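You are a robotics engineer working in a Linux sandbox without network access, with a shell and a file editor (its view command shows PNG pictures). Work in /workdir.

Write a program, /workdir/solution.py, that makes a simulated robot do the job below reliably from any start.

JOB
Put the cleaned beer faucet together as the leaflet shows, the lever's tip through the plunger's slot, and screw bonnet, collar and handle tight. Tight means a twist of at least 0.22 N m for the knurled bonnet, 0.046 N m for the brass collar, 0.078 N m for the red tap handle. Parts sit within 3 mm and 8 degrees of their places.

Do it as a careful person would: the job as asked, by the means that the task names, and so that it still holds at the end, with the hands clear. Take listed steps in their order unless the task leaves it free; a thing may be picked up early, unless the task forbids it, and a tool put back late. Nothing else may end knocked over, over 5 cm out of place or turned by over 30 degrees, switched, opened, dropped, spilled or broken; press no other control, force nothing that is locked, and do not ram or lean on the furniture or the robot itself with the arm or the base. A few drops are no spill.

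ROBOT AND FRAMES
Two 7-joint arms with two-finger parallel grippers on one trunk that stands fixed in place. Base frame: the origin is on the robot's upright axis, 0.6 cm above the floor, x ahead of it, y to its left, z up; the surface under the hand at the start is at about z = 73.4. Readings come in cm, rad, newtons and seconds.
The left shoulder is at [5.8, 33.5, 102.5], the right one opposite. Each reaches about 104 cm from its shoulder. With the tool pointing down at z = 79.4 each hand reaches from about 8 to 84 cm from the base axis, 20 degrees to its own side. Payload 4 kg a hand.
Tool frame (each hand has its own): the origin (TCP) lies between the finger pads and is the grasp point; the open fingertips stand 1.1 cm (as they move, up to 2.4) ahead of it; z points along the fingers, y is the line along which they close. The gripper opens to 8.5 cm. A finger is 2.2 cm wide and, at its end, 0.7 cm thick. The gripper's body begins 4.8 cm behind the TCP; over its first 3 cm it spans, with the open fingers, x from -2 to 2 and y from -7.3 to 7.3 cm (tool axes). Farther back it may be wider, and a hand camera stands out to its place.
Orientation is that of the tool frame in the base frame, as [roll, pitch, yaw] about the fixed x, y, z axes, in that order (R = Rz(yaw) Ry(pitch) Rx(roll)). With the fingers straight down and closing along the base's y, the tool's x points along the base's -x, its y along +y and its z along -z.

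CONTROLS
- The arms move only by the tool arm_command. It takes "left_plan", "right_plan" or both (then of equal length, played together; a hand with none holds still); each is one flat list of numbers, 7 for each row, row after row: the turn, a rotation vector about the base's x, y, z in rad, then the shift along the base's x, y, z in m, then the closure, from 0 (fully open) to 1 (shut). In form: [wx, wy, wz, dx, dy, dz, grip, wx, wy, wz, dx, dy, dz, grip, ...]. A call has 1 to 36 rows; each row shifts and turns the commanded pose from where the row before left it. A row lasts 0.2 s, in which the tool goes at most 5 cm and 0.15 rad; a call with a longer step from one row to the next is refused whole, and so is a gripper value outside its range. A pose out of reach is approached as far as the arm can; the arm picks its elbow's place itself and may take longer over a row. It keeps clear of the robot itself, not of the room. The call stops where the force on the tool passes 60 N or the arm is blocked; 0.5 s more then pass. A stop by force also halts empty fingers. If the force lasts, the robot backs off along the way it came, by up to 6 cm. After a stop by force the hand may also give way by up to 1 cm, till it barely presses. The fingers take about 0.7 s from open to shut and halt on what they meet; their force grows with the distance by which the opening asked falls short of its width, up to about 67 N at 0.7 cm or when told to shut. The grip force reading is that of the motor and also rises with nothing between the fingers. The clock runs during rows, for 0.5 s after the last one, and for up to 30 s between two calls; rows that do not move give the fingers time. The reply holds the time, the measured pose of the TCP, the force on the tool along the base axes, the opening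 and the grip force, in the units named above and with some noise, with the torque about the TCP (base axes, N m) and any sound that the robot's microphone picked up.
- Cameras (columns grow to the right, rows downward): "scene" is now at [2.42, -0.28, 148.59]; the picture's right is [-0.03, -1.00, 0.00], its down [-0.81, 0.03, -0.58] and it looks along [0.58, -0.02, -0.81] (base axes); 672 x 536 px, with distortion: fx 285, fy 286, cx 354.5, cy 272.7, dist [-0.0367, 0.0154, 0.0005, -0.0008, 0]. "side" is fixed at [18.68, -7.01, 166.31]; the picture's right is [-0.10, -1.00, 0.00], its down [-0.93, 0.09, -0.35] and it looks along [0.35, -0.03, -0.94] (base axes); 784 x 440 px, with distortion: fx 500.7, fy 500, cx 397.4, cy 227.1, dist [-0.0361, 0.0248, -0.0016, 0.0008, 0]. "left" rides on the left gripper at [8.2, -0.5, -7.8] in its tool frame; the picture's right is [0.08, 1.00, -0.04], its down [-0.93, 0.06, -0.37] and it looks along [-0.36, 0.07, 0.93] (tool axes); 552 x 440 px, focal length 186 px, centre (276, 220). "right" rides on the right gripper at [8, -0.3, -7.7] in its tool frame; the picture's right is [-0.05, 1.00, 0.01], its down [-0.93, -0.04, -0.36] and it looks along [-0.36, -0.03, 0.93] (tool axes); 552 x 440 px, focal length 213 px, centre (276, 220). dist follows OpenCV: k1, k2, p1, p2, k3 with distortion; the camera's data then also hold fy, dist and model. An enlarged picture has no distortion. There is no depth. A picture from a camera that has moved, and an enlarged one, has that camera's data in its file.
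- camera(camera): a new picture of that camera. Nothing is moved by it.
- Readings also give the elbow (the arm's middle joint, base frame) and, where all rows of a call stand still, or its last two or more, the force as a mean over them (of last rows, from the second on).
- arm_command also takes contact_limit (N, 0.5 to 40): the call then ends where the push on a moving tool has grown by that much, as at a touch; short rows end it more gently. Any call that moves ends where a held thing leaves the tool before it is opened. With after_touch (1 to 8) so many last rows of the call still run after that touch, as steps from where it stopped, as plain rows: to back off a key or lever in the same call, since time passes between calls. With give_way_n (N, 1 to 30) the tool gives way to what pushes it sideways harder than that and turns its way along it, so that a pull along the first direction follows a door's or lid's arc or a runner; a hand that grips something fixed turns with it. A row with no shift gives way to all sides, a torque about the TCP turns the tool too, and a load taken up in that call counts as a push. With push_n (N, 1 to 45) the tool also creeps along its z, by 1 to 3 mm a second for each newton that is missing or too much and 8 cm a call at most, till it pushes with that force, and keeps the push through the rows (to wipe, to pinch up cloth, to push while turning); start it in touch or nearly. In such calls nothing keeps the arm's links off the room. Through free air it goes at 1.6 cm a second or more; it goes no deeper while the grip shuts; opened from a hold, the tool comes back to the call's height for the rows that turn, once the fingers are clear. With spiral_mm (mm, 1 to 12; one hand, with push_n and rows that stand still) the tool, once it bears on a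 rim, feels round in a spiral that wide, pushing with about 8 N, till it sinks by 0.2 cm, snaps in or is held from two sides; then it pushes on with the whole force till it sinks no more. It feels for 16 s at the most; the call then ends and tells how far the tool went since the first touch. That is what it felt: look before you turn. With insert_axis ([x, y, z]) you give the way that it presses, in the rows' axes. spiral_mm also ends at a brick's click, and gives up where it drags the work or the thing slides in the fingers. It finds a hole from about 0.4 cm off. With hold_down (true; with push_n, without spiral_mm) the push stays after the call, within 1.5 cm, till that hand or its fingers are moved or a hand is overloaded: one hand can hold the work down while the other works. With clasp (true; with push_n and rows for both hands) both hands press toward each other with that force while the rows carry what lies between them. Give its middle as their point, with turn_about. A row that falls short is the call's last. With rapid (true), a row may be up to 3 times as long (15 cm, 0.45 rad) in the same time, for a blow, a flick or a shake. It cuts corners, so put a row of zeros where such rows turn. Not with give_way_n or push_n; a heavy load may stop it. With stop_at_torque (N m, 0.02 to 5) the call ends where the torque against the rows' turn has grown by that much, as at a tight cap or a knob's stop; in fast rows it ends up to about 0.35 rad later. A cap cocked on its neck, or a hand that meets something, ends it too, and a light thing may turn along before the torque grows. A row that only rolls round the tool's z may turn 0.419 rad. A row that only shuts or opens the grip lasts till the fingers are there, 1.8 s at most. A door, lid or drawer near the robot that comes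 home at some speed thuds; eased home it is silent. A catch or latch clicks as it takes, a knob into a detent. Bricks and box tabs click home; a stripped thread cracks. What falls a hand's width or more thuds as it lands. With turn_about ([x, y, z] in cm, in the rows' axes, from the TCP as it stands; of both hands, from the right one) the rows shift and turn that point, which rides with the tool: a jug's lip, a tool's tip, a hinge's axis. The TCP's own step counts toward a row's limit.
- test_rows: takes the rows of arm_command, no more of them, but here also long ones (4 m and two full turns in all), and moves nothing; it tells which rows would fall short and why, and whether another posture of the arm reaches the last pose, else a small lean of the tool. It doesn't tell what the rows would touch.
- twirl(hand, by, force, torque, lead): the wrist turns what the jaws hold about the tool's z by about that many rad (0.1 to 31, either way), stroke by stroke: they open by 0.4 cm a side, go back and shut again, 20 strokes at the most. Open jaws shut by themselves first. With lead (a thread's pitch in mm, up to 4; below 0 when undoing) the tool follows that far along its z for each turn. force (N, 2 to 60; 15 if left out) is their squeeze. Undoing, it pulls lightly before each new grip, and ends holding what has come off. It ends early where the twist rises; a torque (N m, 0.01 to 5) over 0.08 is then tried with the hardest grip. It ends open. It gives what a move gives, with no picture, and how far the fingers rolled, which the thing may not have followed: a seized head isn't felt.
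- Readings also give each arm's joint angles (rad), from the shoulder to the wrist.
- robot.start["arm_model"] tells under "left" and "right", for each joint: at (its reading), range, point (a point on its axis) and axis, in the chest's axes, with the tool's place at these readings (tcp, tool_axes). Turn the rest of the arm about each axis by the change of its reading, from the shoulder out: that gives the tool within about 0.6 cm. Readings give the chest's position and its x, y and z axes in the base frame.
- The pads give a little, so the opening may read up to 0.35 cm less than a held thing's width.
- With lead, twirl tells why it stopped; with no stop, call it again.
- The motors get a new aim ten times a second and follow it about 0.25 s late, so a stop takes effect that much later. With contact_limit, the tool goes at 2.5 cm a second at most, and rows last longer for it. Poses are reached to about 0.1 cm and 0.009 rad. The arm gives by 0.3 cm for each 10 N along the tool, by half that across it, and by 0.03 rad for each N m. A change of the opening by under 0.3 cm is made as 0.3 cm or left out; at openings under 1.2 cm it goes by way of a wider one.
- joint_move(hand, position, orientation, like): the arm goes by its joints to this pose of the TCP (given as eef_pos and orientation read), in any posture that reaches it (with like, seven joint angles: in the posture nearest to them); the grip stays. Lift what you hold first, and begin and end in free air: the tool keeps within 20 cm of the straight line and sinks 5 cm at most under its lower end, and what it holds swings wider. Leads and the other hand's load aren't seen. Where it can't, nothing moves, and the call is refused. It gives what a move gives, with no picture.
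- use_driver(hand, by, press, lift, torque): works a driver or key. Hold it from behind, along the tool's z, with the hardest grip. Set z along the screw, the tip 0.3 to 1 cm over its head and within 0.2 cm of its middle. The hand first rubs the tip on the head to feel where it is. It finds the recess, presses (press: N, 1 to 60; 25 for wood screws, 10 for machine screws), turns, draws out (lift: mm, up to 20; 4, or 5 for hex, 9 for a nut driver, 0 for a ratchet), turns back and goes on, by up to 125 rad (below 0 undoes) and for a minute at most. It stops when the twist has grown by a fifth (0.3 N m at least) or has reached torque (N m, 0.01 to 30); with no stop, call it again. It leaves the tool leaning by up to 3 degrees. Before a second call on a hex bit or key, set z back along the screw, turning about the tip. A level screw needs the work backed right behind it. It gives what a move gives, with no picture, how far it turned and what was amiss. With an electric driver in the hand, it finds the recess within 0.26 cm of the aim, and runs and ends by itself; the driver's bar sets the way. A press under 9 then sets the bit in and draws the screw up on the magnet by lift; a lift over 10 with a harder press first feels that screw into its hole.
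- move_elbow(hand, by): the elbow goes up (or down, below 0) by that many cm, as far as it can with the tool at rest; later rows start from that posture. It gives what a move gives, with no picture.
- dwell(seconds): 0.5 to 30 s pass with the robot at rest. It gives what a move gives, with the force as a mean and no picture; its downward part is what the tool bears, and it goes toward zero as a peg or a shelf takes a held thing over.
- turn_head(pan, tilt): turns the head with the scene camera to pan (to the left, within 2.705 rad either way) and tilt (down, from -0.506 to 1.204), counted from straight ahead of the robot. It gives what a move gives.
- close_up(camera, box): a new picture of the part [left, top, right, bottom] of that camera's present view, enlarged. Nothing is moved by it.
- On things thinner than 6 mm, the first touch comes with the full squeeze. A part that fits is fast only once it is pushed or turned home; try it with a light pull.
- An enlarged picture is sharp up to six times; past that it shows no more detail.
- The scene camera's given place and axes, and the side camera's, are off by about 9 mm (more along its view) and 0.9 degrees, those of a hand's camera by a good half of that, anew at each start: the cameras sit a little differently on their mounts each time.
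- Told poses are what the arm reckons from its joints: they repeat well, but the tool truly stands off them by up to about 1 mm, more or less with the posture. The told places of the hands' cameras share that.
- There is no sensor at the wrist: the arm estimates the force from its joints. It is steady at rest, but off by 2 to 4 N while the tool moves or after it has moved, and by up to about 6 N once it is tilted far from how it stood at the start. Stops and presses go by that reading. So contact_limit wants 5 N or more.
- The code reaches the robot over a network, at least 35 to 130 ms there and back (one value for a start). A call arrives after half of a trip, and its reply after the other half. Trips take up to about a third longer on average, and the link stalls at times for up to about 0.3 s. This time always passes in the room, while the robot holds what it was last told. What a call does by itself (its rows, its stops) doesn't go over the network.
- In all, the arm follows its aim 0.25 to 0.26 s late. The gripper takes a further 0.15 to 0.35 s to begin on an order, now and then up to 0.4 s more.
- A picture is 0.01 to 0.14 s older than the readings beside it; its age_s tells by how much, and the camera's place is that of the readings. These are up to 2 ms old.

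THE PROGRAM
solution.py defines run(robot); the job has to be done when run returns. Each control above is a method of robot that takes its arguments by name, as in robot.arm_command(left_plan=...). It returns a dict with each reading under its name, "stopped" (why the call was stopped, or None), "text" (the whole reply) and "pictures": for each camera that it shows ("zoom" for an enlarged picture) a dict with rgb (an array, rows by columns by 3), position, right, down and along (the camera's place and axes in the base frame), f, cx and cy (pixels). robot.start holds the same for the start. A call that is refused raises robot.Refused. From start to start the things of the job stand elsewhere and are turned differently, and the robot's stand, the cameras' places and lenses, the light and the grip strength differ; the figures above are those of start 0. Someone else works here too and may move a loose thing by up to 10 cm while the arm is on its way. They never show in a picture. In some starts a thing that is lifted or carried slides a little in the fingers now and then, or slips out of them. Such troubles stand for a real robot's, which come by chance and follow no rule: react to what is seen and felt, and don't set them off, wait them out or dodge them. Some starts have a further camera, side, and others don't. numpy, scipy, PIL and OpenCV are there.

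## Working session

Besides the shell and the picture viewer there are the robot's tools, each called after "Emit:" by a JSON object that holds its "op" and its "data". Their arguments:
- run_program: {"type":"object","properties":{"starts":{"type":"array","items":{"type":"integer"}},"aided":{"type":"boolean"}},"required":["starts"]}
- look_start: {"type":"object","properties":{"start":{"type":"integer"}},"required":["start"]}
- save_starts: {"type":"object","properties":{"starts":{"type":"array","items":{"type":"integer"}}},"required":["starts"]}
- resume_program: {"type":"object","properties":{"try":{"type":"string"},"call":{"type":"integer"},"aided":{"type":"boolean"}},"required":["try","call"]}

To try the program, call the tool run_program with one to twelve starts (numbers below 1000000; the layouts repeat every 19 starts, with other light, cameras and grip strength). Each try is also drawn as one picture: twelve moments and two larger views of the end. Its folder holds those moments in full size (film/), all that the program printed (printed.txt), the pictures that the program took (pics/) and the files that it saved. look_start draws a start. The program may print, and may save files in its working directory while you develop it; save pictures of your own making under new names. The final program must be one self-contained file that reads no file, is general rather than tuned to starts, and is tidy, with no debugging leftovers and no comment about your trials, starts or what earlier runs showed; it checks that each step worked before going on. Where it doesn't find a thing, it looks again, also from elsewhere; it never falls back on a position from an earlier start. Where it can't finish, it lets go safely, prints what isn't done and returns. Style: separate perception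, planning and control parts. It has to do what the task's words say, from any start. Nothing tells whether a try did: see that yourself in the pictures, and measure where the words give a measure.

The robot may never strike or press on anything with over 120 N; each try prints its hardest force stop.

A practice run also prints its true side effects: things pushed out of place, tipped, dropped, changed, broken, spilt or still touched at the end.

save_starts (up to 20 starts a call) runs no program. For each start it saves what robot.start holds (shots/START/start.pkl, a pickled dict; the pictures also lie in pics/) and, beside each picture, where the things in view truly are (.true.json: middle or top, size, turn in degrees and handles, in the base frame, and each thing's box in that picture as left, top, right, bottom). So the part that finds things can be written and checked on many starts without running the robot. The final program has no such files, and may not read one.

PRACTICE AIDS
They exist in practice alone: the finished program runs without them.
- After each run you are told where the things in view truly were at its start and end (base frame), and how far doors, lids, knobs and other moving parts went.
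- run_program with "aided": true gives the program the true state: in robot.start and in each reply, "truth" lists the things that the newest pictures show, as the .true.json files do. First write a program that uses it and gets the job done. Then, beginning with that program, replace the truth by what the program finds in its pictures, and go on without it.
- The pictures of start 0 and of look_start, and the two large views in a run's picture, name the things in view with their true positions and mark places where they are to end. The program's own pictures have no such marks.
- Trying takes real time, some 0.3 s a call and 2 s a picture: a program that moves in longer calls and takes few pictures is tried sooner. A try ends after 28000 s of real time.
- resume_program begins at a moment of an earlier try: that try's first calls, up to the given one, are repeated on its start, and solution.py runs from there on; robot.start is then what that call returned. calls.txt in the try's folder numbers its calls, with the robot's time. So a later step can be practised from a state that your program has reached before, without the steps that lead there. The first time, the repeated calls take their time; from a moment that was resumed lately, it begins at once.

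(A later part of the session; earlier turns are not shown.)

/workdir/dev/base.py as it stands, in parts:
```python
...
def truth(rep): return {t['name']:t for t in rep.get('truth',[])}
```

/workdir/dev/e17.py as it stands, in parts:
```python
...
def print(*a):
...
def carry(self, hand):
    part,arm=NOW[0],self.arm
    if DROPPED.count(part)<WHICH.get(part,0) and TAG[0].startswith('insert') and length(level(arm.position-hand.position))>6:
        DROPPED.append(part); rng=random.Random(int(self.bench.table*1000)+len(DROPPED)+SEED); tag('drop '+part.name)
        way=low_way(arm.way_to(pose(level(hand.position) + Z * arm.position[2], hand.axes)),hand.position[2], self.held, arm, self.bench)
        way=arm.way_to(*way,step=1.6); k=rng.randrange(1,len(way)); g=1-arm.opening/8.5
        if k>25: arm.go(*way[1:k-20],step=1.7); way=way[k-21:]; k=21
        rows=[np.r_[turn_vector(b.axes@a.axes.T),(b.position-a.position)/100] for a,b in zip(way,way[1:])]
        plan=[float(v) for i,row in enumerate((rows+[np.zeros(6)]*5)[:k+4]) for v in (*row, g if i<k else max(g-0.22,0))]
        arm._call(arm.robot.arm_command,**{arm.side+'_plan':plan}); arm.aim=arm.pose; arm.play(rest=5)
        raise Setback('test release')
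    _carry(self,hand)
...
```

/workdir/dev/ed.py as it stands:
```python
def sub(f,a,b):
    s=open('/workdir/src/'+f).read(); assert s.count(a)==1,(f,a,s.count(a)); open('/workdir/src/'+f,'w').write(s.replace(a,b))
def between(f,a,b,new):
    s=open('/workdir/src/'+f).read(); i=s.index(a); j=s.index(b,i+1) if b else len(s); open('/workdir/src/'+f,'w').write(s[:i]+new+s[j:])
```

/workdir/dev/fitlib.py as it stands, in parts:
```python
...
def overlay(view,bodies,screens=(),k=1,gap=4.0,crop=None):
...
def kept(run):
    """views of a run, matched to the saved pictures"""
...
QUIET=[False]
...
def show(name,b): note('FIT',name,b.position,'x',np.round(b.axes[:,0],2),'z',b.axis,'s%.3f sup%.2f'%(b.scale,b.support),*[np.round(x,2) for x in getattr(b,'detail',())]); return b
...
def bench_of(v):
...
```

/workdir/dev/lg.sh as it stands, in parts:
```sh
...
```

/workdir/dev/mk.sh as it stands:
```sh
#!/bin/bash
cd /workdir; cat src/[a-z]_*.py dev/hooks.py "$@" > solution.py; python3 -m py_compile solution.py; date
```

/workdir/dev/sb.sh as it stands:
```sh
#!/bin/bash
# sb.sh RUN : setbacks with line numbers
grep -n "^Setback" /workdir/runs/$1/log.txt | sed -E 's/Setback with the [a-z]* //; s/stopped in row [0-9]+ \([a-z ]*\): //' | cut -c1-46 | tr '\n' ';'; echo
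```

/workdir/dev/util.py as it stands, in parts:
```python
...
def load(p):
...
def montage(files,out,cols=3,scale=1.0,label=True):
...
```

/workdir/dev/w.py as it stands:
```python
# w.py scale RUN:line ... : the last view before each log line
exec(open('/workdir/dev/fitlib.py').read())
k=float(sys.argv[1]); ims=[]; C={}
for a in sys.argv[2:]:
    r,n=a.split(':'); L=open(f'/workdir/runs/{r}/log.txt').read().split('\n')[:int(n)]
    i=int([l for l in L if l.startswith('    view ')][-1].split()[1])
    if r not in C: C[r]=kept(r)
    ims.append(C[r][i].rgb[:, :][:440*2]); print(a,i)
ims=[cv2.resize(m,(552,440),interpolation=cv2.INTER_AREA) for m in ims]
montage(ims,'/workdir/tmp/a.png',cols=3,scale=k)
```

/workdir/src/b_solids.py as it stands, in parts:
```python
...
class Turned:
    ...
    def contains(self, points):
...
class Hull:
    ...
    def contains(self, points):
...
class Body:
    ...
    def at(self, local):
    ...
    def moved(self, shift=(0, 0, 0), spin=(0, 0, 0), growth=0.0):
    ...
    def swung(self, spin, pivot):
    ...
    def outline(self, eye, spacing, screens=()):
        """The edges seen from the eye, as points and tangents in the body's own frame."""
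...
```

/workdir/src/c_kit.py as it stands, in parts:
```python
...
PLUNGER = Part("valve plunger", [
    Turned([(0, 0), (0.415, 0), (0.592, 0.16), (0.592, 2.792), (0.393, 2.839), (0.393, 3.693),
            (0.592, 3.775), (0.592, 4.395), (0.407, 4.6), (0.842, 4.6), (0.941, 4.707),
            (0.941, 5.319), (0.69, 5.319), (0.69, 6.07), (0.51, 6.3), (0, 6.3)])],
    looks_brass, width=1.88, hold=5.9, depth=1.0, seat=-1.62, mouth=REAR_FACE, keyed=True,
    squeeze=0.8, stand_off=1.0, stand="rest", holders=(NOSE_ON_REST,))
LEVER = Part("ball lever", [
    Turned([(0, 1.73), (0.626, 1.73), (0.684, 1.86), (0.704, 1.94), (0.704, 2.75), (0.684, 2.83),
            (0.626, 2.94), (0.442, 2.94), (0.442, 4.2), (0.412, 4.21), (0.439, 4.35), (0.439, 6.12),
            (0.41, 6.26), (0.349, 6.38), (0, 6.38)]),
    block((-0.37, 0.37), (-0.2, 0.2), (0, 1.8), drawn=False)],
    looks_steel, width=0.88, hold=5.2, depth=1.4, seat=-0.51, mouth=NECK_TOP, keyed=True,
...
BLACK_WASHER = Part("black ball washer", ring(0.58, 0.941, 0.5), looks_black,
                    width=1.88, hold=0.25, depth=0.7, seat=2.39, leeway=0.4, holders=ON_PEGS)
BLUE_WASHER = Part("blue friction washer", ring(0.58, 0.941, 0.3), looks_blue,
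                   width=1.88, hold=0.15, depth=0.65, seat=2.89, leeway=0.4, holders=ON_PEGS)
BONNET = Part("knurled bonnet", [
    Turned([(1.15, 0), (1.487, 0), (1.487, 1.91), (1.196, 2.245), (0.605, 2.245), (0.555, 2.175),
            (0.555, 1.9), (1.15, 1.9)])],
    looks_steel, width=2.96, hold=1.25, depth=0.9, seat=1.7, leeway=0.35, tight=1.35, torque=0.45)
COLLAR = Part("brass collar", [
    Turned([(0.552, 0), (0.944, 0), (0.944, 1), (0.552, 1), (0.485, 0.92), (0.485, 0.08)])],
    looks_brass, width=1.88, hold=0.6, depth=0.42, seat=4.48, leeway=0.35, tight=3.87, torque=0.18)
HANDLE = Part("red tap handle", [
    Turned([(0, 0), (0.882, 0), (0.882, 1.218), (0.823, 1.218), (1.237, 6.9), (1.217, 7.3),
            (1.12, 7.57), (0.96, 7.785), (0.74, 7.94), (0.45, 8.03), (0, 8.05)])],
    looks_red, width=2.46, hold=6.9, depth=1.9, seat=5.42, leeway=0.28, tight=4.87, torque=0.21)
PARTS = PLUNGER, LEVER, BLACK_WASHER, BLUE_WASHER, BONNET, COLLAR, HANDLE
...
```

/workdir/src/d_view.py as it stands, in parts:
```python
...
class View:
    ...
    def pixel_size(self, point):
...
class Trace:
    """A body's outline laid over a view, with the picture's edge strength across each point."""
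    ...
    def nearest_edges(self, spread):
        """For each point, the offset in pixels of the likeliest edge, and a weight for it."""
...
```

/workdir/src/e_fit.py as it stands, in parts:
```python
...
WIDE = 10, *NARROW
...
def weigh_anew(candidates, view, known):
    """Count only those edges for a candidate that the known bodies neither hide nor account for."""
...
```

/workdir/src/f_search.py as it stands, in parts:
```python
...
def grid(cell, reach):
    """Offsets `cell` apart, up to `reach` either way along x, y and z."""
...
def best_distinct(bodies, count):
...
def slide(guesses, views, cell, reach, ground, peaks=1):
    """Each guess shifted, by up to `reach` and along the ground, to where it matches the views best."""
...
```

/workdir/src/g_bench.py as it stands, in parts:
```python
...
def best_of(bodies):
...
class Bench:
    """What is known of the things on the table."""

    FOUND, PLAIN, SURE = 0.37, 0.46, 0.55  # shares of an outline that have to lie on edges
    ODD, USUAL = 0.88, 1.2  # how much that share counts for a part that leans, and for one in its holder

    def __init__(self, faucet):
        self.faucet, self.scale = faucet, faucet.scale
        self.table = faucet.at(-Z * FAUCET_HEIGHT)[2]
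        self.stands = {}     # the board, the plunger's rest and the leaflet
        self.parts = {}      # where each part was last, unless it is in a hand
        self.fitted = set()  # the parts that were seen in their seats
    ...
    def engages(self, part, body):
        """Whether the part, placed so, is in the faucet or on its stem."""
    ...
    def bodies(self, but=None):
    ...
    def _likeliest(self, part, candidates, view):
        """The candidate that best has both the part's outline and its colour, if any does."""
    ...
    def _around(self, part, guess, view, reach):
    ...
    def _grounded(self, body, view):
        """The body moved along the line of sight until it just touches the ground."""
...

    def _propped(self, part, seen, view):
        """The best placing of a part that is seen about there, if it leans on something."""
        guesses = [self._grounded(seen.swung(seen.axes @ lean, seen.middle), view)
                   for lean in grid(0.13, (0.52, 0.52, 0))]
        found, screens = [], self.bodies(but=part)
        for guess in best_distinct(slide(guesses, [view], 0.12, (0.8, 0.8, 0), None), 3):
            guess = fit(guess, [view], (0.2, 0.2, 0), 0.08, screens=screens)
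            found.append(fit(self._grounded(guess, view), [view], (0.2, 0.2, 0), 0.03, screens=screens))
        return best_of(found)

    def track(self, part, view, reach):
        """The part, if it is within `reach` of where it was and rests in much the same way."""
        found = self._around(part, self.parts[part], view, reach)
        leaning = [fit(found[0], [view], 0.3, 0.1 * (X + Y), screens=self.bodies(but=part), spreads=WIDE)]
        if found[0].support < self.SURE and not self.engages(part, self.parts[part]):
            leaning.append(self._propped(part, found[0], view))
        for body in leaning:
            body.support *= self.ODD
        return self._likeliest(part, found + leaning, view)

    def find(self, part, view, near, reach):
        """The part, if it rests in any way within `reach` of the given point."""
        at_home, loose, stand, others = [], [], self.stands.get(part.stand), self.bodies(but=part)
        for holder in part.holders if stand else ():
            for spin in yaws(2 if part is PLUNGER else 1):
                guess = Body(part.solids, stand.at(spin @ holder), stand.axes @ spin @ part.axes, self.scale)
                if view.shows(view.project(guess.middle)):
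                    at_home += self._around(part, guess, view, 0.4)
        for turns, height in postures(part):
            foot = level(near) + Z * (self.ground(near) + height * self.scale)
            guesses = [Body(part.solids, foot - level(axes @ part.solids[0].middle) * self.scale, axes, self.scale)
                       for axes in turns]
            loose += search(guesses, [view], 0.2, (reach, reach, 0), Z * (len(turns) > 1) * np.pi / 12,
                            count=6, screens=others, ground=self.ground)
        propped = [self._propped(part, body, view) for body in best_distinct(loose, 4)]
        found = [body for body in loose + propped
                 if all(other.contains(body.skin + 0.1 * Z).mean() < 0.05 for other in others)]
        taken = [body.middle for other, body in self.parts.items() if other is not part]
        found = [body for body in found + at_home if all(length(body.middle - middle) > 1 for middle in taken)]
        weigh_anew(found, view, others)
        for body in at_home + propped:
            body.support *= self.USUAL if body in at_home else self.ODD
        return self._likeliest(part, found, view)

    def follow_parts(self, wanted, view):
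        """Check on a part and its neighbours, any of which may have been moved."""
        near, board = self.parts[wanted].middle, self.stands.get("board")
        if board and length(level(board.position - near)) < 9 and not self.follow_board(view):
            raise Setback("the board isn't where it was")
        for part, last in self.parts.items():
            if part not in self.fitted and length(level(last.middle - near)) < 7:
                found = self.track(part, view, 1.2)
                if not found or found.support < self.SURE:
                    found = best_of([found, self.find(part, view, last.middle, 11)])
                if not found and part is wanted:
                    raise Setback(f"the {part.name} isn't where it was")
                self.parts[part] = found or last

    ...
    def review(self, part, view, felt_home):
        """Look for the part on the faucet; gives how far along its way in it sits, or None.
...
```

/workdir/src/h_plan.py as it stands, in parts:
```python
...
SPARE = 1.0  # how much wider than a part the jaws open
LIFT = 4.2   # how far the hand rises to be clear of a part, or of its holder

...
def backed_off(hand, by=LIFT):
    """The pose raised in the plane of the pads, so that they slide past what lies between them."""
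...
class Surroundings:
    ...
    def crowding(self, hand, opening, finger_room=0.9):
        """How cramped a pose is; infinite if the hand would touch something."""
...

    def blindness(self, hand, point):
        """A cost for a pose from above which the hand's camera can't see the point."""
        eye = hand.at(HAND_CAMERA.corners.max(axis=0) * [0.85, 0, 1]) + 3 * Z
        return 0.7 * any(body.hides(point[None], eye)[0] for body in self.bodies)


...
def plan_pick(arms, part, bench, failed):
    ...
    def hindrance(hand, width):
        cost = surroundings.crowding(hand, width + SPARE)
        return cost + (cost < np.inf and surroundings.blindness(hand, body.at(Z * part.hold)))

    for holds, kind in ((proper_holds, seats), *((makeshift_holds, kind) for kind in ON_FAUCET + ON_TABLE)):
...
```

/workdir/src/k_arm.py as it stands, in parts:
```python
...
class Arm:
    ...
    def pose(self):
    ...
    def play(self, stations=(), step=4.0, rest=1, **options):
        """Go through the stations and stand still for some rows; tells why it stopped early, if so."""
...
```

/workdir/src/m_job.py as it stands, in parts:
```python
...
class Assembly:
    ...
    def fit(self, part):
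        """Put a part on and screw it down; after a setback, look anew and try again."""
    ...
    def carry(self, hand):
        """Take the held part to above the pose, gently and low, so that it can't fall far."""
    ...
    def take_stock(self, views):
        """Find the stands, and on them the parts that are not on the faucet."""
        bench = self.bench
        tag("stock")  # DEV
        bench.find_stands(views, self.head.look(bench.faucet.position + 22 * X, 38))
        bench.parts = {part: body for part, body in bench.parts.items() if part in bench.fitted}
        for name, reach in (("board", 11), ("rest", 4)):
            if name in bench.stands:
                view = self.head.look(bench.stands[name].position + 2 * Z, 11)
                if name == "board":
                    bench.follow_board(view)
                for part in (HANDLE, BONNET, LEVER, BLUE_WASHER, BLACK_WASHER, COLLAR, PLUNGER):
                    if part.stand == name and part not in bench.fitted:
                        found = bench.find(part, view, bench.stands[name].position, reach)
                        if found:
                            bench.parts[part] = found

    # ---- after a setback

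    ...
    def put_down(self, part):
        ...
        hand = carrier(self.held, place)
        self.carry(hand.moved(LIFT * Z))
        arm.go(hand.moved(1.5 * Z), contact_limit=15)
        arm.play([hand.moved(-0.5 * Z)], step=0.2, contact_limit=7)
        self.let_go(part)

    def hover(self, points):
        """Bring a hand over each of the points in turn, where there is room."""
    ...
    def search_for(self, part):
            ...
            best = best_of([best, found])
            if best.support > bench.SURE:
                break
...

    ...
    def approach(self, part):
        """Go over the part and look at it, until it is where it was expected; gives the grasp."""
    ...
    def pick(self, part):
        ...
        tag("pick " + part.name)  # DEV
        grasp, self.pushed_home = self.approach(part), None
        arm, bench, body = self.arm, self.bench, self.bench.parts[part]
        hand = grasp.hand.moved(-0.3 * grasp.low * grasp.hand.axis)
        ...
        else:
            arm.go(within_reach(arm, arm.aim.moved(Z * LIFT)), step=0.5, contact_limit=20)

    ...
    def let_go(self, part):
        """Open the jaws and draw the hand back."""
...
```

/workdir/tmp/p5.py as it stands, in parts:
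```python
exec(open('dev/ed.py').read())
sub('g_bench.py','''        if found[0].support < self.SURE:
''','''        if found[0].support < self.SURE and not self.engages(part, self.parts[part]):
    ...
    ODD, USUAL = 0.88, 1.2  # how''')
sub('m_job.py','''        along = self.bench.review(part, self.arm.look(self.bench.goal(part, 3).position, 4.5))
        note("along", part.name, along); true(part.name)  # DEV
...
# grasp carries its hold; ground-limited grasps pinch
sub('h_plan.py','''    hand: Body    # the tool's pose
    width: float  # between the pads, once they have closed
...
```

View /workdir/tmp/a.png

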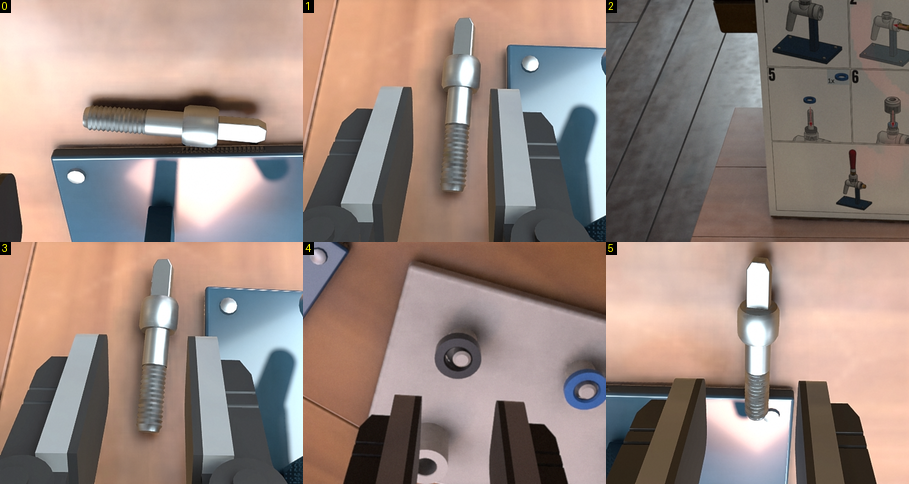

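```bash
cd /workdir && cat > tmp/p6.py <<'EOF'
exec(open('dev/ed.py').read())
between('g_bench.py','    def _propped(self','    def find(self','''    def _propped(self, part, seen, view):
        """Placings of a part that is seen about there, if it leans on something."""
        guesses = [self._grounded(seen.swung(seen.axes @ lean, seen.middle), view)
                   for lean in grid(0.13, (0.52, 0.52, 0))]
        found, screens = [], self.bodies(but=part)
        for guess in best_distinct(slide(guesses, [view], 0.12, (0.8, 0.8, 0), None), 3):
            guess = fit(guess, [view], (0.2, 0.2, 0), 0.08, screens=screens)
            found.append(fit(self._grounded(guess, view), [view], (0.2, 0.2, 0), 0.03, screens=screens))
        return found

    def _has_room(self, part, body):
        return all(other.contains(body.skin + 0.1 * Z).mean() < 0.03 for other in self.bodies(but=part))

    def track(self, part, view, reach):
        """The part, if it is within `reach` of where it was and rests in much the same way."""
        found, others = self._around(part, self.parts[part], view, reach), self.bodies(but=part)
        leaning = [fit(found[0], [view], 0.3, 0.1 * (X + Y), screens=others, spreads=WIDE)]
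        if not self.engages(part, self.parts[part]):
            if found[0].support < self.SURE:
                leaning += [body for body in self._propped(part, found[0], view) if self._has_room(part, body)]
            weigh_anew(found + leaning, view, others)
        for body in leaning:
            body.support *= self.ODD
        return self._likeliest(part, found + leaning, view)

''')
sub('g_bench.py','''        propped = [self._propped(part, body, view) for body in best_distinct(loose, 4)]
        found = [body for body in loose + propped
                 if all(other.contains(body.skin + 0.1 * Z).mean() < 0.05 for other in others)]
''','''        propped = [best_of(self._propped(part, body, view)) for body in best_distinct(loose, 4)]
        found = [body for body in loose + propped if self._has_room(part, body)]
''')
sub('g_bench.py','FOUND, PLAIN, SURE = 0.37, 0.46, 0.55  #','FOUND, PLAIN, SURE, CERTAIN = 0.37, 0.46, 0.55, 0.68  #')
sub('m_job.py','if best.support > bench.SURE:','if best.support > bench.CERTAIN:')
sub('m_job.py','''        grasp, self.pushed_home = self.approach(part), None
''','''        grasp = self.approach(part)
        self.finds, self.pushed_home = [], None
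''')
sub('m_job.py','''        self.carry(hand.moved(LIFT * Z))
''','''        self.carry(hand.moved(1.5 * Z))
''')
sub('m_job.py','''        arm.play([hand.moved(-0.5 * Z)], step=0.2, contact_limit=7)
        self.let_go(part)
''','''        arm.play([hand.moved(-0.5 * Z)], step=0.2, contact_limit=7)
        self.let_go(part)
        bench.parts[part] = place
''')
sub('m_job.py','arm.aim.moved(Z * LIFT))','arm.aim.moved(Z * (1.2 if grasp.low else 2.4)))')
sub('h_plan.py','to be clear of a part, or of its holder','to be clear of a part')
sub('h_plan.py','''    def blindness(self''','''    def blocks(self, hand, opening):
        """Whether something is in the way of a hand that comes down to the pose."""
        way = [backed_off(hand, LIFT / 2), *(backed_off(hand).moved(Z * rise) for rise in range(0, 12, 2))]
        return any(self.crowding(hand, opening) == np.inf for hand in way)

    def blindness(self''')
sub('h_plan.py','''        return cost + (cost < np.inf and surroundings.blindness(hand, body.at(Z * part.hold)))
''','''        if cost == np.inf or surroundings.blocks(hand, width + SPARE):
            return np.inf
        return cost + surroundings.blindness(hand, body.at(Z * part.hold))
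''')
EOF
python3 tmp/p6.py; cat > dev/t11.py <<'EOF'
# track on nominal pick views
exec(open('/workdir/dev/fitlib.py').read())
QUIET[0]=True
import collections; T=collections.defaultdict(list)
for r in sys.argv[1:]:
    V=kept(r)
    for part in PARTS:
        for j,v in enumerate([v for v in V if v.tag=='pick '+part.name][:2]):
            b=bench_of(v); f=b.track(part,v,(1.2,.8)[j])
            T[part.name,j].append((f.support,*(f.at(Z*part.height/2)-v.truth[part.name]['centre'])) if f else (0,9,9,9))
for k in T:
    a=np.array(T[k]); print(k,'sup',np.sort(a[:,0])[[0,1,-1]].round(2),'err',abs(a[:,1:]).max(0).round(2))
EOF
OMP_NUM_THREADS=1 python3 dev/t11.py 026_start10{1,2,4,5,6} 021_start{8,16,22,33} 027_start109; python3 - <<'EOF'
import pickle
K=pickle.load(open('/workdir/runs/028_start102/kept.pkl','rb')); last={}
for i,k in enumerate(K):
    for n in ('brass collar','plunger rest'):
        c=k['truth'].get(n,{}).get('centre')
        if c!=last.get(n): print(i,k['tag'],n,c); last[n]=c
EOF
```

```text
('valve plunger', 0) sup [0.57 0.66 0.79] err [0.06 0.16 0.2 ]
('valve plunger', 1) sup [0.55 0.64 0.75] err [0.06 0.16 0.2 ]
('ball lever', 0) sup [0.   0.64 0.89] err [9. 9. 9.]
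('ball lever', 1) sup [0.7  0.76 0.86] err [0.1  0.1  0.12]
('black ball washer', 0) sup [0.73 0.76 0.97] err [0.11 0.17 0.13]
('black ball washer', 1) sup [0.82 0.83 0.97] err [0.07 0.15 0.13]
('blue friction washer', 0) sup [0.7  0.87 0.99] err [0.13 0.17 0.13]
('blue friction washer', 1) sup [0.87 0.87 0.98] err [0.11 0.13 0.13]
('knurled bonnet', 0) sup [0.   0.   0.85] err [9. 9. 9.]
('knurled bonnet', 1) sup [0.45 0.65 0.87] err [23.1  26.    0.29]
('brass collar', 0) sup [0.8  0.82 0.91] err [0.07 0.13 0.13]
('brass collar', 1) sup [0.   0.85 0.93] err [9. 9. 9.]
('red tap handle', 0) sup [0.69 0.74 0.89] err [0.17 0.18 0.26]
('red tap handle', 1) sup [0.66 0.69 0.96] err [0.16 0.18 0.26]
0  brass collar [61.1, 13.8, 76.2]
0  plunger rest [50.2, -25.0, 76.0]
20 recover valve plunger plunger rest [50.1, -25.1, 76.0]
32 recover valve plunger plunger rest [49.7, -25.4, 76.0]
66 recover ball lever brass collar [57.3, 19.3, 76.2]
```

```bash
cd /workdir && cat > dev/moved.py <<'EOF'
import pickle,sys,numpy as np
N=['valve plunger','ball lever','black ball washer','blue friction washer','knurled bonnet','brass collar','red tap handle','drying board','plunger rest']
for r in sys.argv[1:]:
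    K=pickle.load(open(f'/workdir/runs/{r}/kept.pkl','rb')); last={}; gone=set()
    for i,k in enumerate(K):
        for n in N:
            if k['tag'] in ('insert '+n,'recover '+n): gone.add(n)
            t=k['truth'].get(n)
            if t and n not in gone:
                if n in last and np.linalg.norm(np.subtract(t['centre'],last[n]['centre']))>.6: print(r,i,k['tag'],'|',n,last[n]['centre'],t['centre'],last[n]['yaw'],t['yaw'])
                last[n]=t
EOF
python3 dev/moved.py 026_start10{1,2,3,4,5,6} 021_start{8,16,22,33} 027_start109 028_start10{1,2,5,6}; sed -i "s/            T\[part.name,j\]/            if not f or f.support<.5: print(r,v.number,part.name,j,b.parts[part].middle,v.truth[part.name]['centre'])\n            T[part.name,j]/" dev/t11.py;  OMP_NUM_THREADS=1 python3 dev/t11.py 026_start10{1,2,4,5,6} 021_start{8,16,22,33} 027_start109 | grep ^0
```

```text
026_start104 41 recover ball lever | plunger rest [52.5, -15.8, 75.7] [53.1, -15.8, 75.7] -44.0 -43.0
021_start22 60 pick brass collar | brass collar [62.5, -8.4, 74.8] [57.8, -10.4, 74.8] 60.0 59.0
028_start102 66 recover ball lever | brass collar [61.1, 13.8, 76.2] [57.3, 19.3, 76.2] -28.0 -25.0
026_start102 24 ball lever 0 [61.576 11.044 79.834] [61.7, 10.9, 78.9]
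021_start8 86 knurled bonnet 0 [73.482 13.028 74.973] [52.9, 40.3, 75.8]
021_start8 95 knurled bonnet 1 [76.619 13.861 75.357] [52.9, 40.3, 75.8]
021_start16 42 knurled bonnet 0 [75.497 10.687 75.947] [63.3, 6.9, 76.4]
021_start22 60 brass collar 1 [62.47  -8.384 74.829] [57.8, -10.4, 74.8]
```

```bash
cd /workdir && cat > dev/t9.py <<'EOF'
exec(open('/workdir/dev/fitlib.py').read())
V=kept('026_start102'); v=V[24]; b=bench_of(v)
F=b._around(LEVER,b.parts[LEVER],v,1.2)
for f in F: show('l',f)
b.track(LEVER,v,1.2)
montage([v.rgb,overlay(v,[b.parts[LEVER]],b.bodies(LEVER),k=2,crop=60)],'tmp/a.png',scale=.7)
EOF
OMP_NUM_THREADS=1 python3 dev/t9.py 2>&1 | cut -c1-150
```

```text
    FIT l [61.613 10.965 76.037] x [ 0.27 -0.96  0.  ] z [0. 0. 1.] s0.937 sup0.67
    FIT l [60.831 11.972 76.037] x [ 0.27 -0.96  0.  ] z [0. 0. 1.] s0.937 sup0.24
    FIT l [62.41  11.909 76.037] x [ 0.27 -0.96  0.  ] z [0. 0. 1.] s0.937 sup0.21
    FIT ball lever [61.613 10.965 76.037] x [ 0.27 -0.96  0.  ] z [0. 0. 1.] s0.937 sup0.32 0.32 1.0 [0.74 0.67 0.67]
    FIT ball lever [61.611 10.951 76.042] x [ 0.27 -0.96  0.  ] z [0.    0.003 1.   ] s0.937 sup0.29 0.29 1.0 [0.74 0.67 0.67]
```

View /workdir/tmp/a.png

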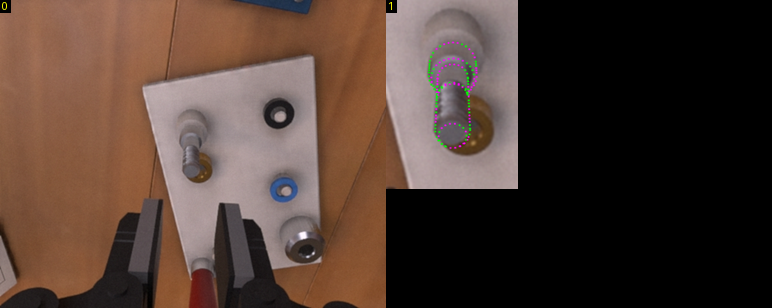

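```bash
cd /workdir && cat > tmp/p7.py <<'EOF'
exec(open('dev/ed.py').read())
between('e_fit.py','def weigh_anew','def calibrate','''def weigh_anew(candidates, view, known):
    """Count only those edges for a candidate that the known bodies neither hide nor account for."""
    def places_and_bearings(trace):
        x, y = trace.normals.T
        return np.c_[trace.pixels / radius, x * x - y * y, 2 * x * y]

    radius = max(3.5, 0.13 / view.pixel_size(candidates[0].middle)) if candidates else 1
    accounted = KDTree(np.vstack([places_and_bearings(Trace(body, view, 1, known, gap=3)) for body in known]))
    for body in candidates:
        trace = Trace(body, view, 5, known)
        offsets, trust = trace.nearest_edges(1.5)
        own = accounted.query(places_and_bearings(trace))[0] > 1
        whole = len(body.outline(view.eye, trace.spacing)[0])
        body.support = float(trust[own & (abs(offsets) < 1.5)].sum() / max(own.sum(), whole / 2))


''')
EOF
python3 tmp/p7.py; (OMP_NUM_THREADS=1 python3 dev/t11.py 026_start10{1,2,4,5,6} 021_start33 027_start109 | cut -c1-90 > tmp/o1.txt &  OMP_NUM_THREADS=1 python3 dev/t7.py 026_start10{1,2,4} 021_start{8,16}; wait; cat tmp/o1.txt); cat > dev/t9.py <<'EOF'
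exec(open('/workdir/dev/fitlib.py').read())
V=kept('028_start102')
for n in (107,108): v=V[n]; b=bench_of(v); b.track(LEVER,v,1.2)
V=kept('023_start0'); v=V[68]; bench_of(v).review(LEVER,v,False)
V=kept('027_start108'); v=V[338]; bench_of(v).review(LEVER,v,False)
EOF
OMP_NUM_THREADS=1 python3 dev/t9.py 2>&1 | grep -v faucet | sed 's/ x \[[^]]*\]//' | cut -c1-110
```

```text
026_start101 handl 0.83/0.00/0.04 bonne 0.81/0.58/0.37 lever 1.10/0.00/0.51 blue 1.11/0.00/0.12 black 1.15/0.00/0.06 colla 0.83/0.00/0.01 plung 0.90/0.39/0.00 21s
026_start102 handl 0.82/0.28/0.13 bonne 0.84/0.54/0.37 lever 1.14/0.00/0.29 blue 1.14/0.00/0.00 black 1.17/0.52/0.47 colla 0.90/0.52/0.02 plung 0.93/0.42/0.00 21s
026_start104 handl 0.89/0.24/0.53 bonne 0.82/0.35/0.33 lever 1.09/0.00/0.44 blue 0.90/0.28/0.00 black 1.17/0.00/0.23 colla 0.86/0.00/0.00 plung 0.95/0.41/0.01 20s
021_start8 handl 0.93/0.11/0.51 bonne 0.85/0.00/0.35 lever 0.90/0.63/0.53 blue 1.15/0.00/0.00 black 1.10/0.00/0.32 colla 0.90/0.64/0.00 plung 0.91/0.47/0.00 20s
021_start16 handl 0.93/0.00/0.60 bonne 0.94/0.29/0.34 lever 0.91/0.57/0.32 blue 1.14/0.00/0.00 black 1.16/0.00/0.06 colla 0.89/0.00/0.00 plung 0.88/0.30/0.06 20s
('valve plunger', 0) sup [0.59 0.65 0.74] err [0.06 0.16 0.2 ]
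('valve plunger', 1) sup [0.58 0.63 0.74] err [0.05 0.16 0.2 ]
('ball lever', 0) sup [0.71 0.71 0.9 ] err [0.12 0.1  0.12]
('ball lever', 1) sup [0.75 0.8  0.85] err [0.1  0.1  0.12]
('black ball washer', 0) sup [0.74 0.79 0.94] err [0.11 0.17 0.13]
('black ball washer', 1) sup [0.79 0.84 0.97] err [0.07 0.15 0.13]
('blue friction washer', 0) sup [0.78 0.82 0.95] err [0.13 0.17 0.13]
('blue friction washer', 1) sup [0.87 0.88 0.95] err [0.11 0.13 0.13]
('knurled bonnet', 0) sup [0.71 0.77 0.85] err [0.14 0.14 0.1 ]
('knurled bonnet', 1) sup [0.65 0.71 0.87] err [0.09 0.07 0.1 ]
('brass collar', 0) sup [0.8  0.82 0.91] err [0.07 0.13 0.13]
('brass collar', 1) sup [0.85 0.86 0.92] err [0.08 0.12 0.13]
('red tap handle', 0) sup [0.69 0.73 0.88] err [0.17 0.18 0.26]
('red tap handle', 1) sup [0.66 0.68 0.85] err [0.16 0.18 0.26]
    FIT ball lever [57.326  9.41  75.96 ] z [-0.408 -0.175  0.896] s0.942 sup0.48 0.48 1.0 [0.5  0.47 0.5 ]
    FIT ball lever [57.275  9.424 75.942] z [-0.399 -0.179  0.899] s0.942 sup0.46 0.46 1.0 [0.49 0.47 0.5 ]
    FIT ball lever [57.142  9.331 75.96 ] z [-0.41  -0.171  0.896] s0.942 sup0.44 0.44 1.0 [0.49 0.47 0.5 ]
    FIT ball lever [57.088  9.333 75.924] z [-0.395 -0.171  0.902] s0.942 sup0.39 0.39 1.0 [0.49 0.47 0.49]
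    FIT ball lever [ 57.017 -13.057  81.453] z [0.064 0.131 0.989] s1.002 sup0.52 0.52 1.0 [0.84 0.81 0.73]
    FIT ball lever [ 56.981 -13.117  80.742] z [0.071 0.07  0.995] s1.002 sup0.47 0.47 1.0 [0.8  0.77 0.71]
    along ball lever 0.29937818296177643
    FIT ball lever [56.141 -4.374 81.273] z [0.145 0.075 0.987] s1.045 sup0.22 0.22 0.93 [0.87 0.85 0.85]
    FIT ball lever [56.542 -4.336 81.14 ] z [ 0.003 -0.005  1.   ] s1.045 sup0.19 0.19 0.94 [0.92 0.91 0.81]
```

```bash
cd /workdir && cat > tmp/p8.py <<'EOF'
exec(open('dev/ed.py').read())
between('m_job.py','''                for part in (HANDLE, BONNET, LEVER, BLUE''','    # ---- after a setback','''                bench.find_parts(name, view, reach)

''')
sub('g_bench.py','''    def follow_parts(self''','''    def find_parts(self, stand, view, reach):
        """Find the parts that belong on a stand: the tall ones and the plain ones first."""
        for least in (self.CERTAIN, self.FOUND):
            for part in (HANDLE, BONNET, LEVER, BLUE_WASHER, BLACK_WASHER, COLLAR, PLUNGER):
                if part.stand == stand and part not in self.parts:
                    found = self.find(part, view, self.stands[stand].position, reach)
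                    if found and found.support > least:
                        self.parts[part] = found

    def follow_parts(self''')
EOF
python3 tmp/p8.py; sed -i 's/SEED=0/SEED=10/; s/length(level(arm.position-hand.position))>6/length(level(arm.position-hand.position))+abs(arm.position[2]-hand.position[2])>6/' dev/e17.py; dev/mk.sh dev/e17.py
```

```text
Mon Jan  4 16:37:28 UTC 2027
```

Emit:
{"op": "run_program", "data": {"starts": [0,13,16,105], "aided": true}}

```text
start 0: the program ran to its end; ended at 1403 s after 494 calls; force stops 0; side effects: none; picture: runs/029_start0/film.png
truly, at the start (base frame, cm): valve plunger middle [59.7, -33.6, 75.8], turned -103.0 degrees; ball lever middle [54.0, 7.2, 77.5], turned -69.0 degrees; black ball washer middle [48.8, 5.1, 75.4], turned -57.0 degrees; blue friction washer middle [46.8, 10.1, 75.3], turned -65.0 degrees; knurled bonnet middle [46.1, 14.1, 75.3], turned -115.0 degrees; brass collar middle [50.4, 13.4, 74.6], turned 43.0 degrees; red tap handle middle [49.7, 18.8, 78.2], turned 97.0 degrees; plunger rest middle [59.9, -32.7, 74.5], turned -103.0 degrees; drying board middle [49.4, 11.2, 74.7], turned -69.0 degrees; faucet leaflet middle [82.7, -1.8, 87.2], turned -78.0 degrees
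truly, at the end (base frame, cm): valve plunger middle [57.1, -14.5, 81.0], turned -90.0 degrees; ball lever middle [57.1, -12.9, 83.8], turned 90.0 degrees; black ball washer middle [48.8, 5.1, 75.4], turned -57.0 degrees; blue friction washer middle [46.8, 10.1, 75.3], turned -65.0 degrees; knurled bonnet middle [46.1, 14.1, 75.3], turned -115.0 degrees; brass collar middle [50.4, 13.4, 74.6], turned 43.0 degrees; red tap handle middle [49.8, 18.8, 78.2], turned 97.0 degrees; white spacer middle [48.6, -56.9, 75.2], turned -56.0 degrees; white spacer middle [48.2, -67.5, 75.2], turned -89.0 degrees; rubber bumper middle [46.1, -76.1, 74.3], turned -89.0 degrees; scrap tray middle [58.8, -63.7, 74.7], turned -56.0 degrees; rubber bumper middle [54.1, -75.9, 74.3], turned -89.0 degrees; black rod grip middle [64.1, -75.8, 76.9], turned -89.0 degrees; plunger rest middle [59.9, -32.7, 74.5], turned -102.0 degrees
plunger: /T /T /T /it can't be put on as it is held.
lever: /T /T /T /there is no way to take the ball l /it has to be taken anew from above

start 13: the program ran to its end; ended at 2627 s after 739 calls; force stops 0; side effects: faucet plunger on the floor; picture: runs/029_start13/film.png
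truly, at the start (base frame, cm): valve plunger middle [59.0, -24.1, 76.1], turned -54.0 degrees; ball lever middle [42.1, 13.1, 77.9], turned -122.0 degrees; black ball washer middle [37.1, 16.3, 75.7], turned -124.0 degrees; blue friction washer middle [40.0, 21.1, 75.6], turned 84.0 degrees; knurled bonnet middle [44.1, 24.6, 75.6], turned -36.0 degrees; brass collar middle [43.1, 15.9, 74.9], turned 163.0 degrees; red tap handle middle [48.1, 22.9, 78.6], turned 113.0 degrees; drying board middle [42.6, 19.5, 75.0], turned -122.0 degrees
truly, at the end (base frame, cm): valve plunger middle [13.9, -23.3, 0.4], turned 167.0 degrees; ball lever middle [56.5, -4.2, 84.5], turned -35.0 degrees; black ball washer middle [37.1, 16.3, 75.7], turned -124.0 degrees; blue friction washer middle [40.0, 21.1, 75.6], turned 84.0 degrees; knurled bonnet middle [44.1, 24.6, 75.6], turned -36.0 degrees; brass collar middle [43.1, 15.9, 74.9], turned 163.0 degrees; red tap handle middle [48.1, 22.9, 78.6], turned 113.0 degrees; white spacer middle [48.5, -55.1, 75.5], turned -46.0 degrees; white spacer middle [47.8, -63.7, 75.5], turned -125.0 degrees; rubber bumper middle [53.8, -68.4, 74.4], turned -82.0 degrees; rubber bumper middle [61.7, -67.2, 74.4], turned -82.0 degrees; scrap tray middle [63.2, -51.6, 74.9], turned -72.0 degrees; black rod grip middle [71.6, -65.7, 77.1], turned -82.0 degrees
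plunger: /T /T /moved /moved /there is no way to take the valve  /there is no way to take the valve  /moved /there is no way to take the valve  /there is no way to take the valve  /moved /moved /moved FAILED
lever: /T /T /T

start 16: the program ran to its end; ended at 1557 s after 518 calls; force stops 0; side effects: none; picture: runs/029_start16/film.png
truly, at the start (base frame, cm): valve plunger middle [63.1, -37.9, 76.9], turned -98.0 degrees; ball lever middle [73.1, -3.3, 78.4], turned 7.0 degrees; black ball washer middle [67.9, -3.4, 76.5], turned -69.0 degrees; blue friction washer middle [66.3, 1.6, 76.4], turned -52.0 degrees; knurled bonnet middle [63.3, 6.9, 76.4], turned 166.0 degrees; brass collar middle [70.1, 3.8, 75.8], turned -73.0 degrees; red tap handle middle [70.3, 9.8, 79.3], turned -43.0 degrees; drying board middle [68.8, 2.5, 75.8], turned -71.0 degrees; plunger rest middle [63.2, -37.0, 75.6], turned -98.0 degrees
truly, at the end (base frame, cm): valve plunger middle [59.4, -23.4, 82.1], turned -104.0 degrees; ball lever middle [59.8, -21.8, 84.8], turned 70.0 degrees; black ball washer middle [67.9, -3.4, 76.5], turned -69.0 degrees; blue friction washer middle [66.3, 1.6, 76.4], turned -52.0 degrees; knurled bonnet middle [63.3, 6.9, 76.4], turned 166.0 degrees; brass collar middle [70.1, 3.8, 75.8], turned -73.0 degrees; red tap handle middle [70.3, 9.8, 79.3], turned -43.0 degrees; white spacer middle [33.6, -62.2, 76.4], turned -145.0 degrees; scrap tray middle [49.7, -68.2, 75.9], turned -163.0 degrees; white spacer middle [34.8, -73.4, 76.4], turned -103.0 degrees; rubber bumper middle [33.1, -80.1, 75.3], turned -104.0 degrees; rubber bumper middle [40.9, -82.0, 75.3], turned -104.0 degrees; black rod grip middle [50.6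, -84.4, 78.5], turned -104.0 degrees; plunger rest middle [62.7, -36.8, 75.6], turned -91.0 degrees
plunger: /T /it can't be put on as it is held. /T /it can't be put on as it is held. /T
lever: /T /T /it doesn't keep still. /the jaws closed to 1.6 cm, not to  /it doesn't keep still. /T

start 105: the program ran to its end; ended at 2370 s after 734 calls; force stops 0; side effects: none; picture: runs/029_start105/film.png
truly, at the start (base frame, cm): valve plunger middle [55.8, -19.6, 76.4], turned -103.0 degrees; ball lever middle [60.3, 22.6, 78.0], turned -79.0 degrees; black ball washer middle [54.1, 26.6, 76.0], turned -79.0 degrees; blue friction washer middle [55.2, 21.8, 75.9], turned -84.0 degrees; knurled bonnet middle [52.3, 31.9, 75.9], turned 152.0 degrees; brass collar middle [60.6, 25.5, 75.3], turned 105.0 degrees; red tap handle middle [59.6, 32.6, 78.6], turned 99.0 degrees; plunger rest middle [56.0, -18.7, 75.2], turned -103.0 degrees; drying board middle [56.8, 27.2, 75.4], turned -79.0 degrees
truly, at the end (base frame, cm): valve plunger middle [61.0, -2.8, 81.3], turned -91.0 degrees; ball lever middle [54.8, 8.4, 74.7], turned -2.0 degrees; black ball washer middle [54.1, 26.6, 76.0], turned -79.0 degrees; blue friction washer middle [55.2, 21.8, 75.9], turned -84.0 degrees; knurled bonnet middle [52.3, 31.9, 75.9], turned 152.0 degrees; brass collar middle [60.6, 25.5, 75.3], turned 105.0 degrees; red tap handle middle [59.6, 32.6, 78.6], turned 99.0 degrees; white spacer middle [47.5, -57.0, 75.8], turned -92.0 degrees; rubber bumper middle [47.3, -64.0, 74.9], turned -92.0 degrees; white spacer middle [45.2, -45.4, 75.8], turned -125.0 degrees; rubber bumper middle [55.3, -64.2, 74.9], turned -92.0 degrees; scrap tray middle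 [61.8, -54.1, 75.4], turned -129.0 degrees; black rod grip middle [65.3, -64.5, 78.1], turned -92.0 degrees; red player middle [45.6, -90.3, 75.1], turned -92.0 degrees; red player middle [53.6, -90.5, 75.1], turned -92.0 degrees; drying board middle [56.8, 27.2, 75.4], turned -79.0 degrees
plunger: /T /it can't be put on as it is held. /T /it can't be put on as it is held. /T
lever: /T /T /T /moved /there is no way to take the ball l /moved /there is no way to take the ball l /moved /moved /moved /it can't be put on as it is held. /LOST FAILED
Stopped: the ball lever didn't go on in
```

```bash
cd /workdir && cat > dev/finds.sh <<'EOF'
#!/bin/bash
# finds.sh RUN from to : chosen finds (line before TRUE in search) and setbacks
awk -v a=$2 -v b=$3 'NR>=a&&NR<=b{ if(/^## /)t=$2; if(/TRUE/&&t!="pick"&&t!="insert"&&p~/FIT/)print NR,p; if(/^Setback/|| / plan /)print NR,$0; p=$0}' /workdir/runs/$1/log.txt | sed -E 's/ +/ /g; s/ x \[[^]]*\]//; s/(\.[0-9][0-9])[0-9]+/\1/g; s/(sup[0-9.]+ [0-9.]+ [0-9.]+) \[[^]]*\]/\1/; s/Setback with the//' | cut -c1-140
EOF
chmod +x dev/finds.sh; dev/sb.sh 029_start105 | cut -c200-420; n=$(grep -n "lever: test" runs/029_start105/log.txt | tail -1 | cut -d: -f1); dev/finds.sh 029_start105 $n 9999 | head -12; dev/finds.sh 029_start16 $(grep -n "lever: test" runs/029_start16/log.txt | sed -n 2,3p | cut -d: -f1)
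```

```text
543:lever: test release.;621:lever: test release.;750:lever: the ball lever isn't where it was.;883:lever: there is no way to take the ball le;1033:lever: the ball lever isn't where it was.;1190:lever: there is no way to 
621  ball lever: test release.
712 FIT ball lever [60.82 22.95 75.18] z [0. 0. 1.] s0.93 sup0.69 0.69 1.0 ERR[ 5.33 22.55 3.45]
714 plan ball lever seats 0.15 left [0. 0. 0. 0.98] proper_holds 0.81
726 plan ball lever seats 0.15 left [0. 0. 0. 0.98] proper_holds 0.81
738 plan ball lever seats 0.77 left [0. 0. 0. 2.61] proper_holds 0.81
750  ball lever: the ball lever isn't where it was.
881 FIT ball lever [90.02 16.31 74.44] z [-0.49 -0.12 0.86] s0.93 sup0.69 0.69 0.94 ERR[33.07 15.54 2.31]
883  ball lever: there is no way to take the ball lever.
1020 FIT ball lever [56.32 -2.54 75.10] z [-0.25 0.96 -0.07] s0.93 sup0.63 0.63 0.94 ERR[ 0.06 -0.08 0.19]
1022 plan ball lever seats 3.56 left [-0.66 -0.17 0. 1.83] proper_holds 0.81
1033  ball lever: the ball lever isn't where it was.
1188 FIT ball lever [90.02 16.32 74.44] z [-0.49 -0.12 0.86] s0.93 sup0.49 0.69 0.91 ERR[33.07 15.55 2.31]
487  ball lever: test release.
611 FIT ball lever [ 82.64 -45.18 75.36] z [ 0.26 0.96 -0.07] s0.99 sup0.77 0.77 1.0 ERR[ 40.58 -33.54 -0.09]
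613 plan ball lever lying_room 0.89 right [-0.08 -0.30 0. -3.40] makeshift_holds 6.38
620 plan ball lever lying_room 1.16 right [-0.04 -0.46 0. -3.23] makeshift_holds 6.38
627 plan ball lever seats 1.98 right [-0.10 -0.40 0. -3.40] proper_holds 0.87
634 plan ball lever lying_room 1.25 right [-0. -0.31 0. -3.14] makeshift_holds 6.38
641  ball lever: it doesn't keep still.
779 FIT ball lever [ 45.97 -63.57 77.57] z [ 0.88 -0.11 -0.44] s0.99 sup0.63 0.63 1.0 ERR[ 5.89 -55.33 0.96]
781 plan ball lever lying_room 1.19 right [ 0.05 0.46 0. -3.26] makeshift_holds 1.39
788 plan ball lever seats 0.21 right [ 0. 0. 0. -1.83] proper_holds 0.87
795 plan ball lever seats 1.30 right [-0.50 0.26 0. -2.05] proper_holds 0.87
802 plan ball lever seats 1.61 right [-0.19 0.09 0. -2.00] proper_holds 0.87
818  ball lever: the jaws closed to 1.6 cm, not to 0.9.
956 FIT ball lever [ 46.31 -65.17 75.36] z [ 0.98 0.17 -0.07] s0.99 sup0.66 0.66 0.99 ERR[ 6.53 -56.02 -0.09]
958 plan ball lever seats 4.19 right [-0.12 0.67 0. -2.96] proper_holds 0.87
965 plan ball lever seats 5.88 right [ 0.78 0.07 0. -1.47] makeshift_holds 1.39
972 plan ball lever seats 0.71 right [ 0.18 0.07 0. -3.92] proper_holds 0.87
980 plan ball lever seats 0.23 right [ 0. 0. 0. -4.18] proper_holds 0.87
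987  ball lever: it doesn't keep still.
1125 FIT ball lever [45.94 -7.98 75.36] z [-0.98 -0.16 -0.07] s0.99 sup0.67 0.67 0.98 ERR[-0.08 0.11 -0.09]
1127 plan ball lever seats 3.43 left [ 0.11 -0.68 0. 0.16] proper_holds 0.87
1147  ball lever: test release.
```

```bash
cd /workdir && dev/lg.sh 029_start105 1022 1033 lever 150; dev/finds.sh 029_start105 1190 9999 | grep -v "ERR\[ *-\?[0-9]*[1-9][0-9]*\." | tail -9; n=$(grep -n "left the tool" runs/029_start105/log.txt | tail -1 | cut -d: -f1);  dev/lg.sh 029_start105 $((n-12)) $n XX 150; python3 dev/w.py 0.55 029_start105:1033 029_start105:$n 029_start105:712
```

```text
 plan lever seats 3.56 left [-0.66 -0.17 0. 1.83] proper_holds 0.81
 [1301.4] l n17 d[14.9 -55.21 -12.51] p[55.02 2.69 87.35] lean[-0.66 -0.17] yaw1.82 f[-0.3 0.9 -3.3] w1.85 g0.1 
 FIT lever [56.89 -2.40 75.10] z [-0.25 0.96 -0.07] sup0.42 0.42 1.0 ERR[0.64 0.06 0.19]
 FIT lever [56.85 -2.33 75.10] z [-0.24 0.96 -0.07] sup0.39 0.39 1.0 ERR[0.61 0.13 0.18]
 FIT lever [55.76 -0.14 74.25] z [0. 0. 1.] sup0.37 0.37 1.0 ERR[0.26 -0.55 2.52]
 FIT lever [63.26 5.28 75.57] z [0.09 -0.99 -0.07] sup0.35 0.35 1.0 ERR[8.03 1.93 0.64]
 [1309.6] l n3 d[0.6 0.15 -6.57] cl12 p[55.6 2.83 80.83] lean[-0.66 -0.17] yaw1.82 f[-0.7 0.9 -1.4] w1.85 g0.0 
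 FIT lever [56.03 -2.56 75.10] z [-0.25 0.96 -0.07] sup0.34 0.34 1.0 ERR[-0.23 -0.1 0.19]
 FIT lever [56.03 -2.56 75.13] z [-0.25 0.96 -0.06] sup0.31 0.31 1.0 ERR[-0.23 -0.1 0.25]
Setback with the lever: the ball lever isn't where it was.
1491 plan ball lever seats 0.28 left [0. 0. 0. 3.33] proper_holds 0.81
1503  ball lever: the ball lever isn't where it was.
1644 plan ball lever seats 5.41 right [ 0.11 -0.68 0. -2.98 ] proper_holds 0.81
1656  ball lever: the ball lever isn't where it was.
1797 FIT ball lever [55.01 -2.41 77.16] z [-0.02 0.89 -0.44] s0.93 sup0.50 0.5 1.0 ERR[-0.55 -0.15 1.15]
1799 plan ball lever lying_room 2.31 right [-0.31 -0.00 0. -1.54] makeshift_holds 0.81
1804 plan ball lever seats 3.70 right [-0.53 -0.15 0. -1.29] proper_holds 0.81
1823  ball lever: it can't be put on as it is held.
1826  ball lever: stopped in row 36 (right hand): the held thing left the tool; the commanded pose is now the measured one.
 [2349.1] r n4 d[0. 0. 0.] {'push_n': 4} p[54.81 3. 76.73] lean[-0.53 -0.16] yaw-1.27 f[1.6 0.4 3.8] w1.82 g0.1 
 [2351.1] r n4 d[0. 0. 0.] {'push_n': 4} p[54.71 2.95 76.74] lean[-0.53 -0.16] yaw-1.27 f[1.4 0.7 4.7] w0.82 g39.3 
 TRUE lever ([55.5, 0.3, 74.7], -118.0, 94, [73.8, 75.7])
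 [2352.6] r n4 d[0. 0. 1.2] cl20 p[54.65 2.9 77.67] lean[-0.53 -0.16] yaw-1.27 f[0.6 1.7 -2.3] w0.82 g39.1 
## insert lever cpu 1458
Setback with the lever: it can't be put on as it is held.
## recover lever cpu 1458
 [2360.5] r n36 d[-2.57 3.06 4.25] p[52.23 6.04 81.85] lean[0.47 -0.04] yaw-4.48 f[0.5 1.3 -0.4] w0.36 g0.2 stopped in row 36 (right hand): the held t
Setback with the lever: stopped in row 36 (right hand): the held thing left the tool
029_start105:1033 195
029_start105:1826 390
029_start105:712 119
```

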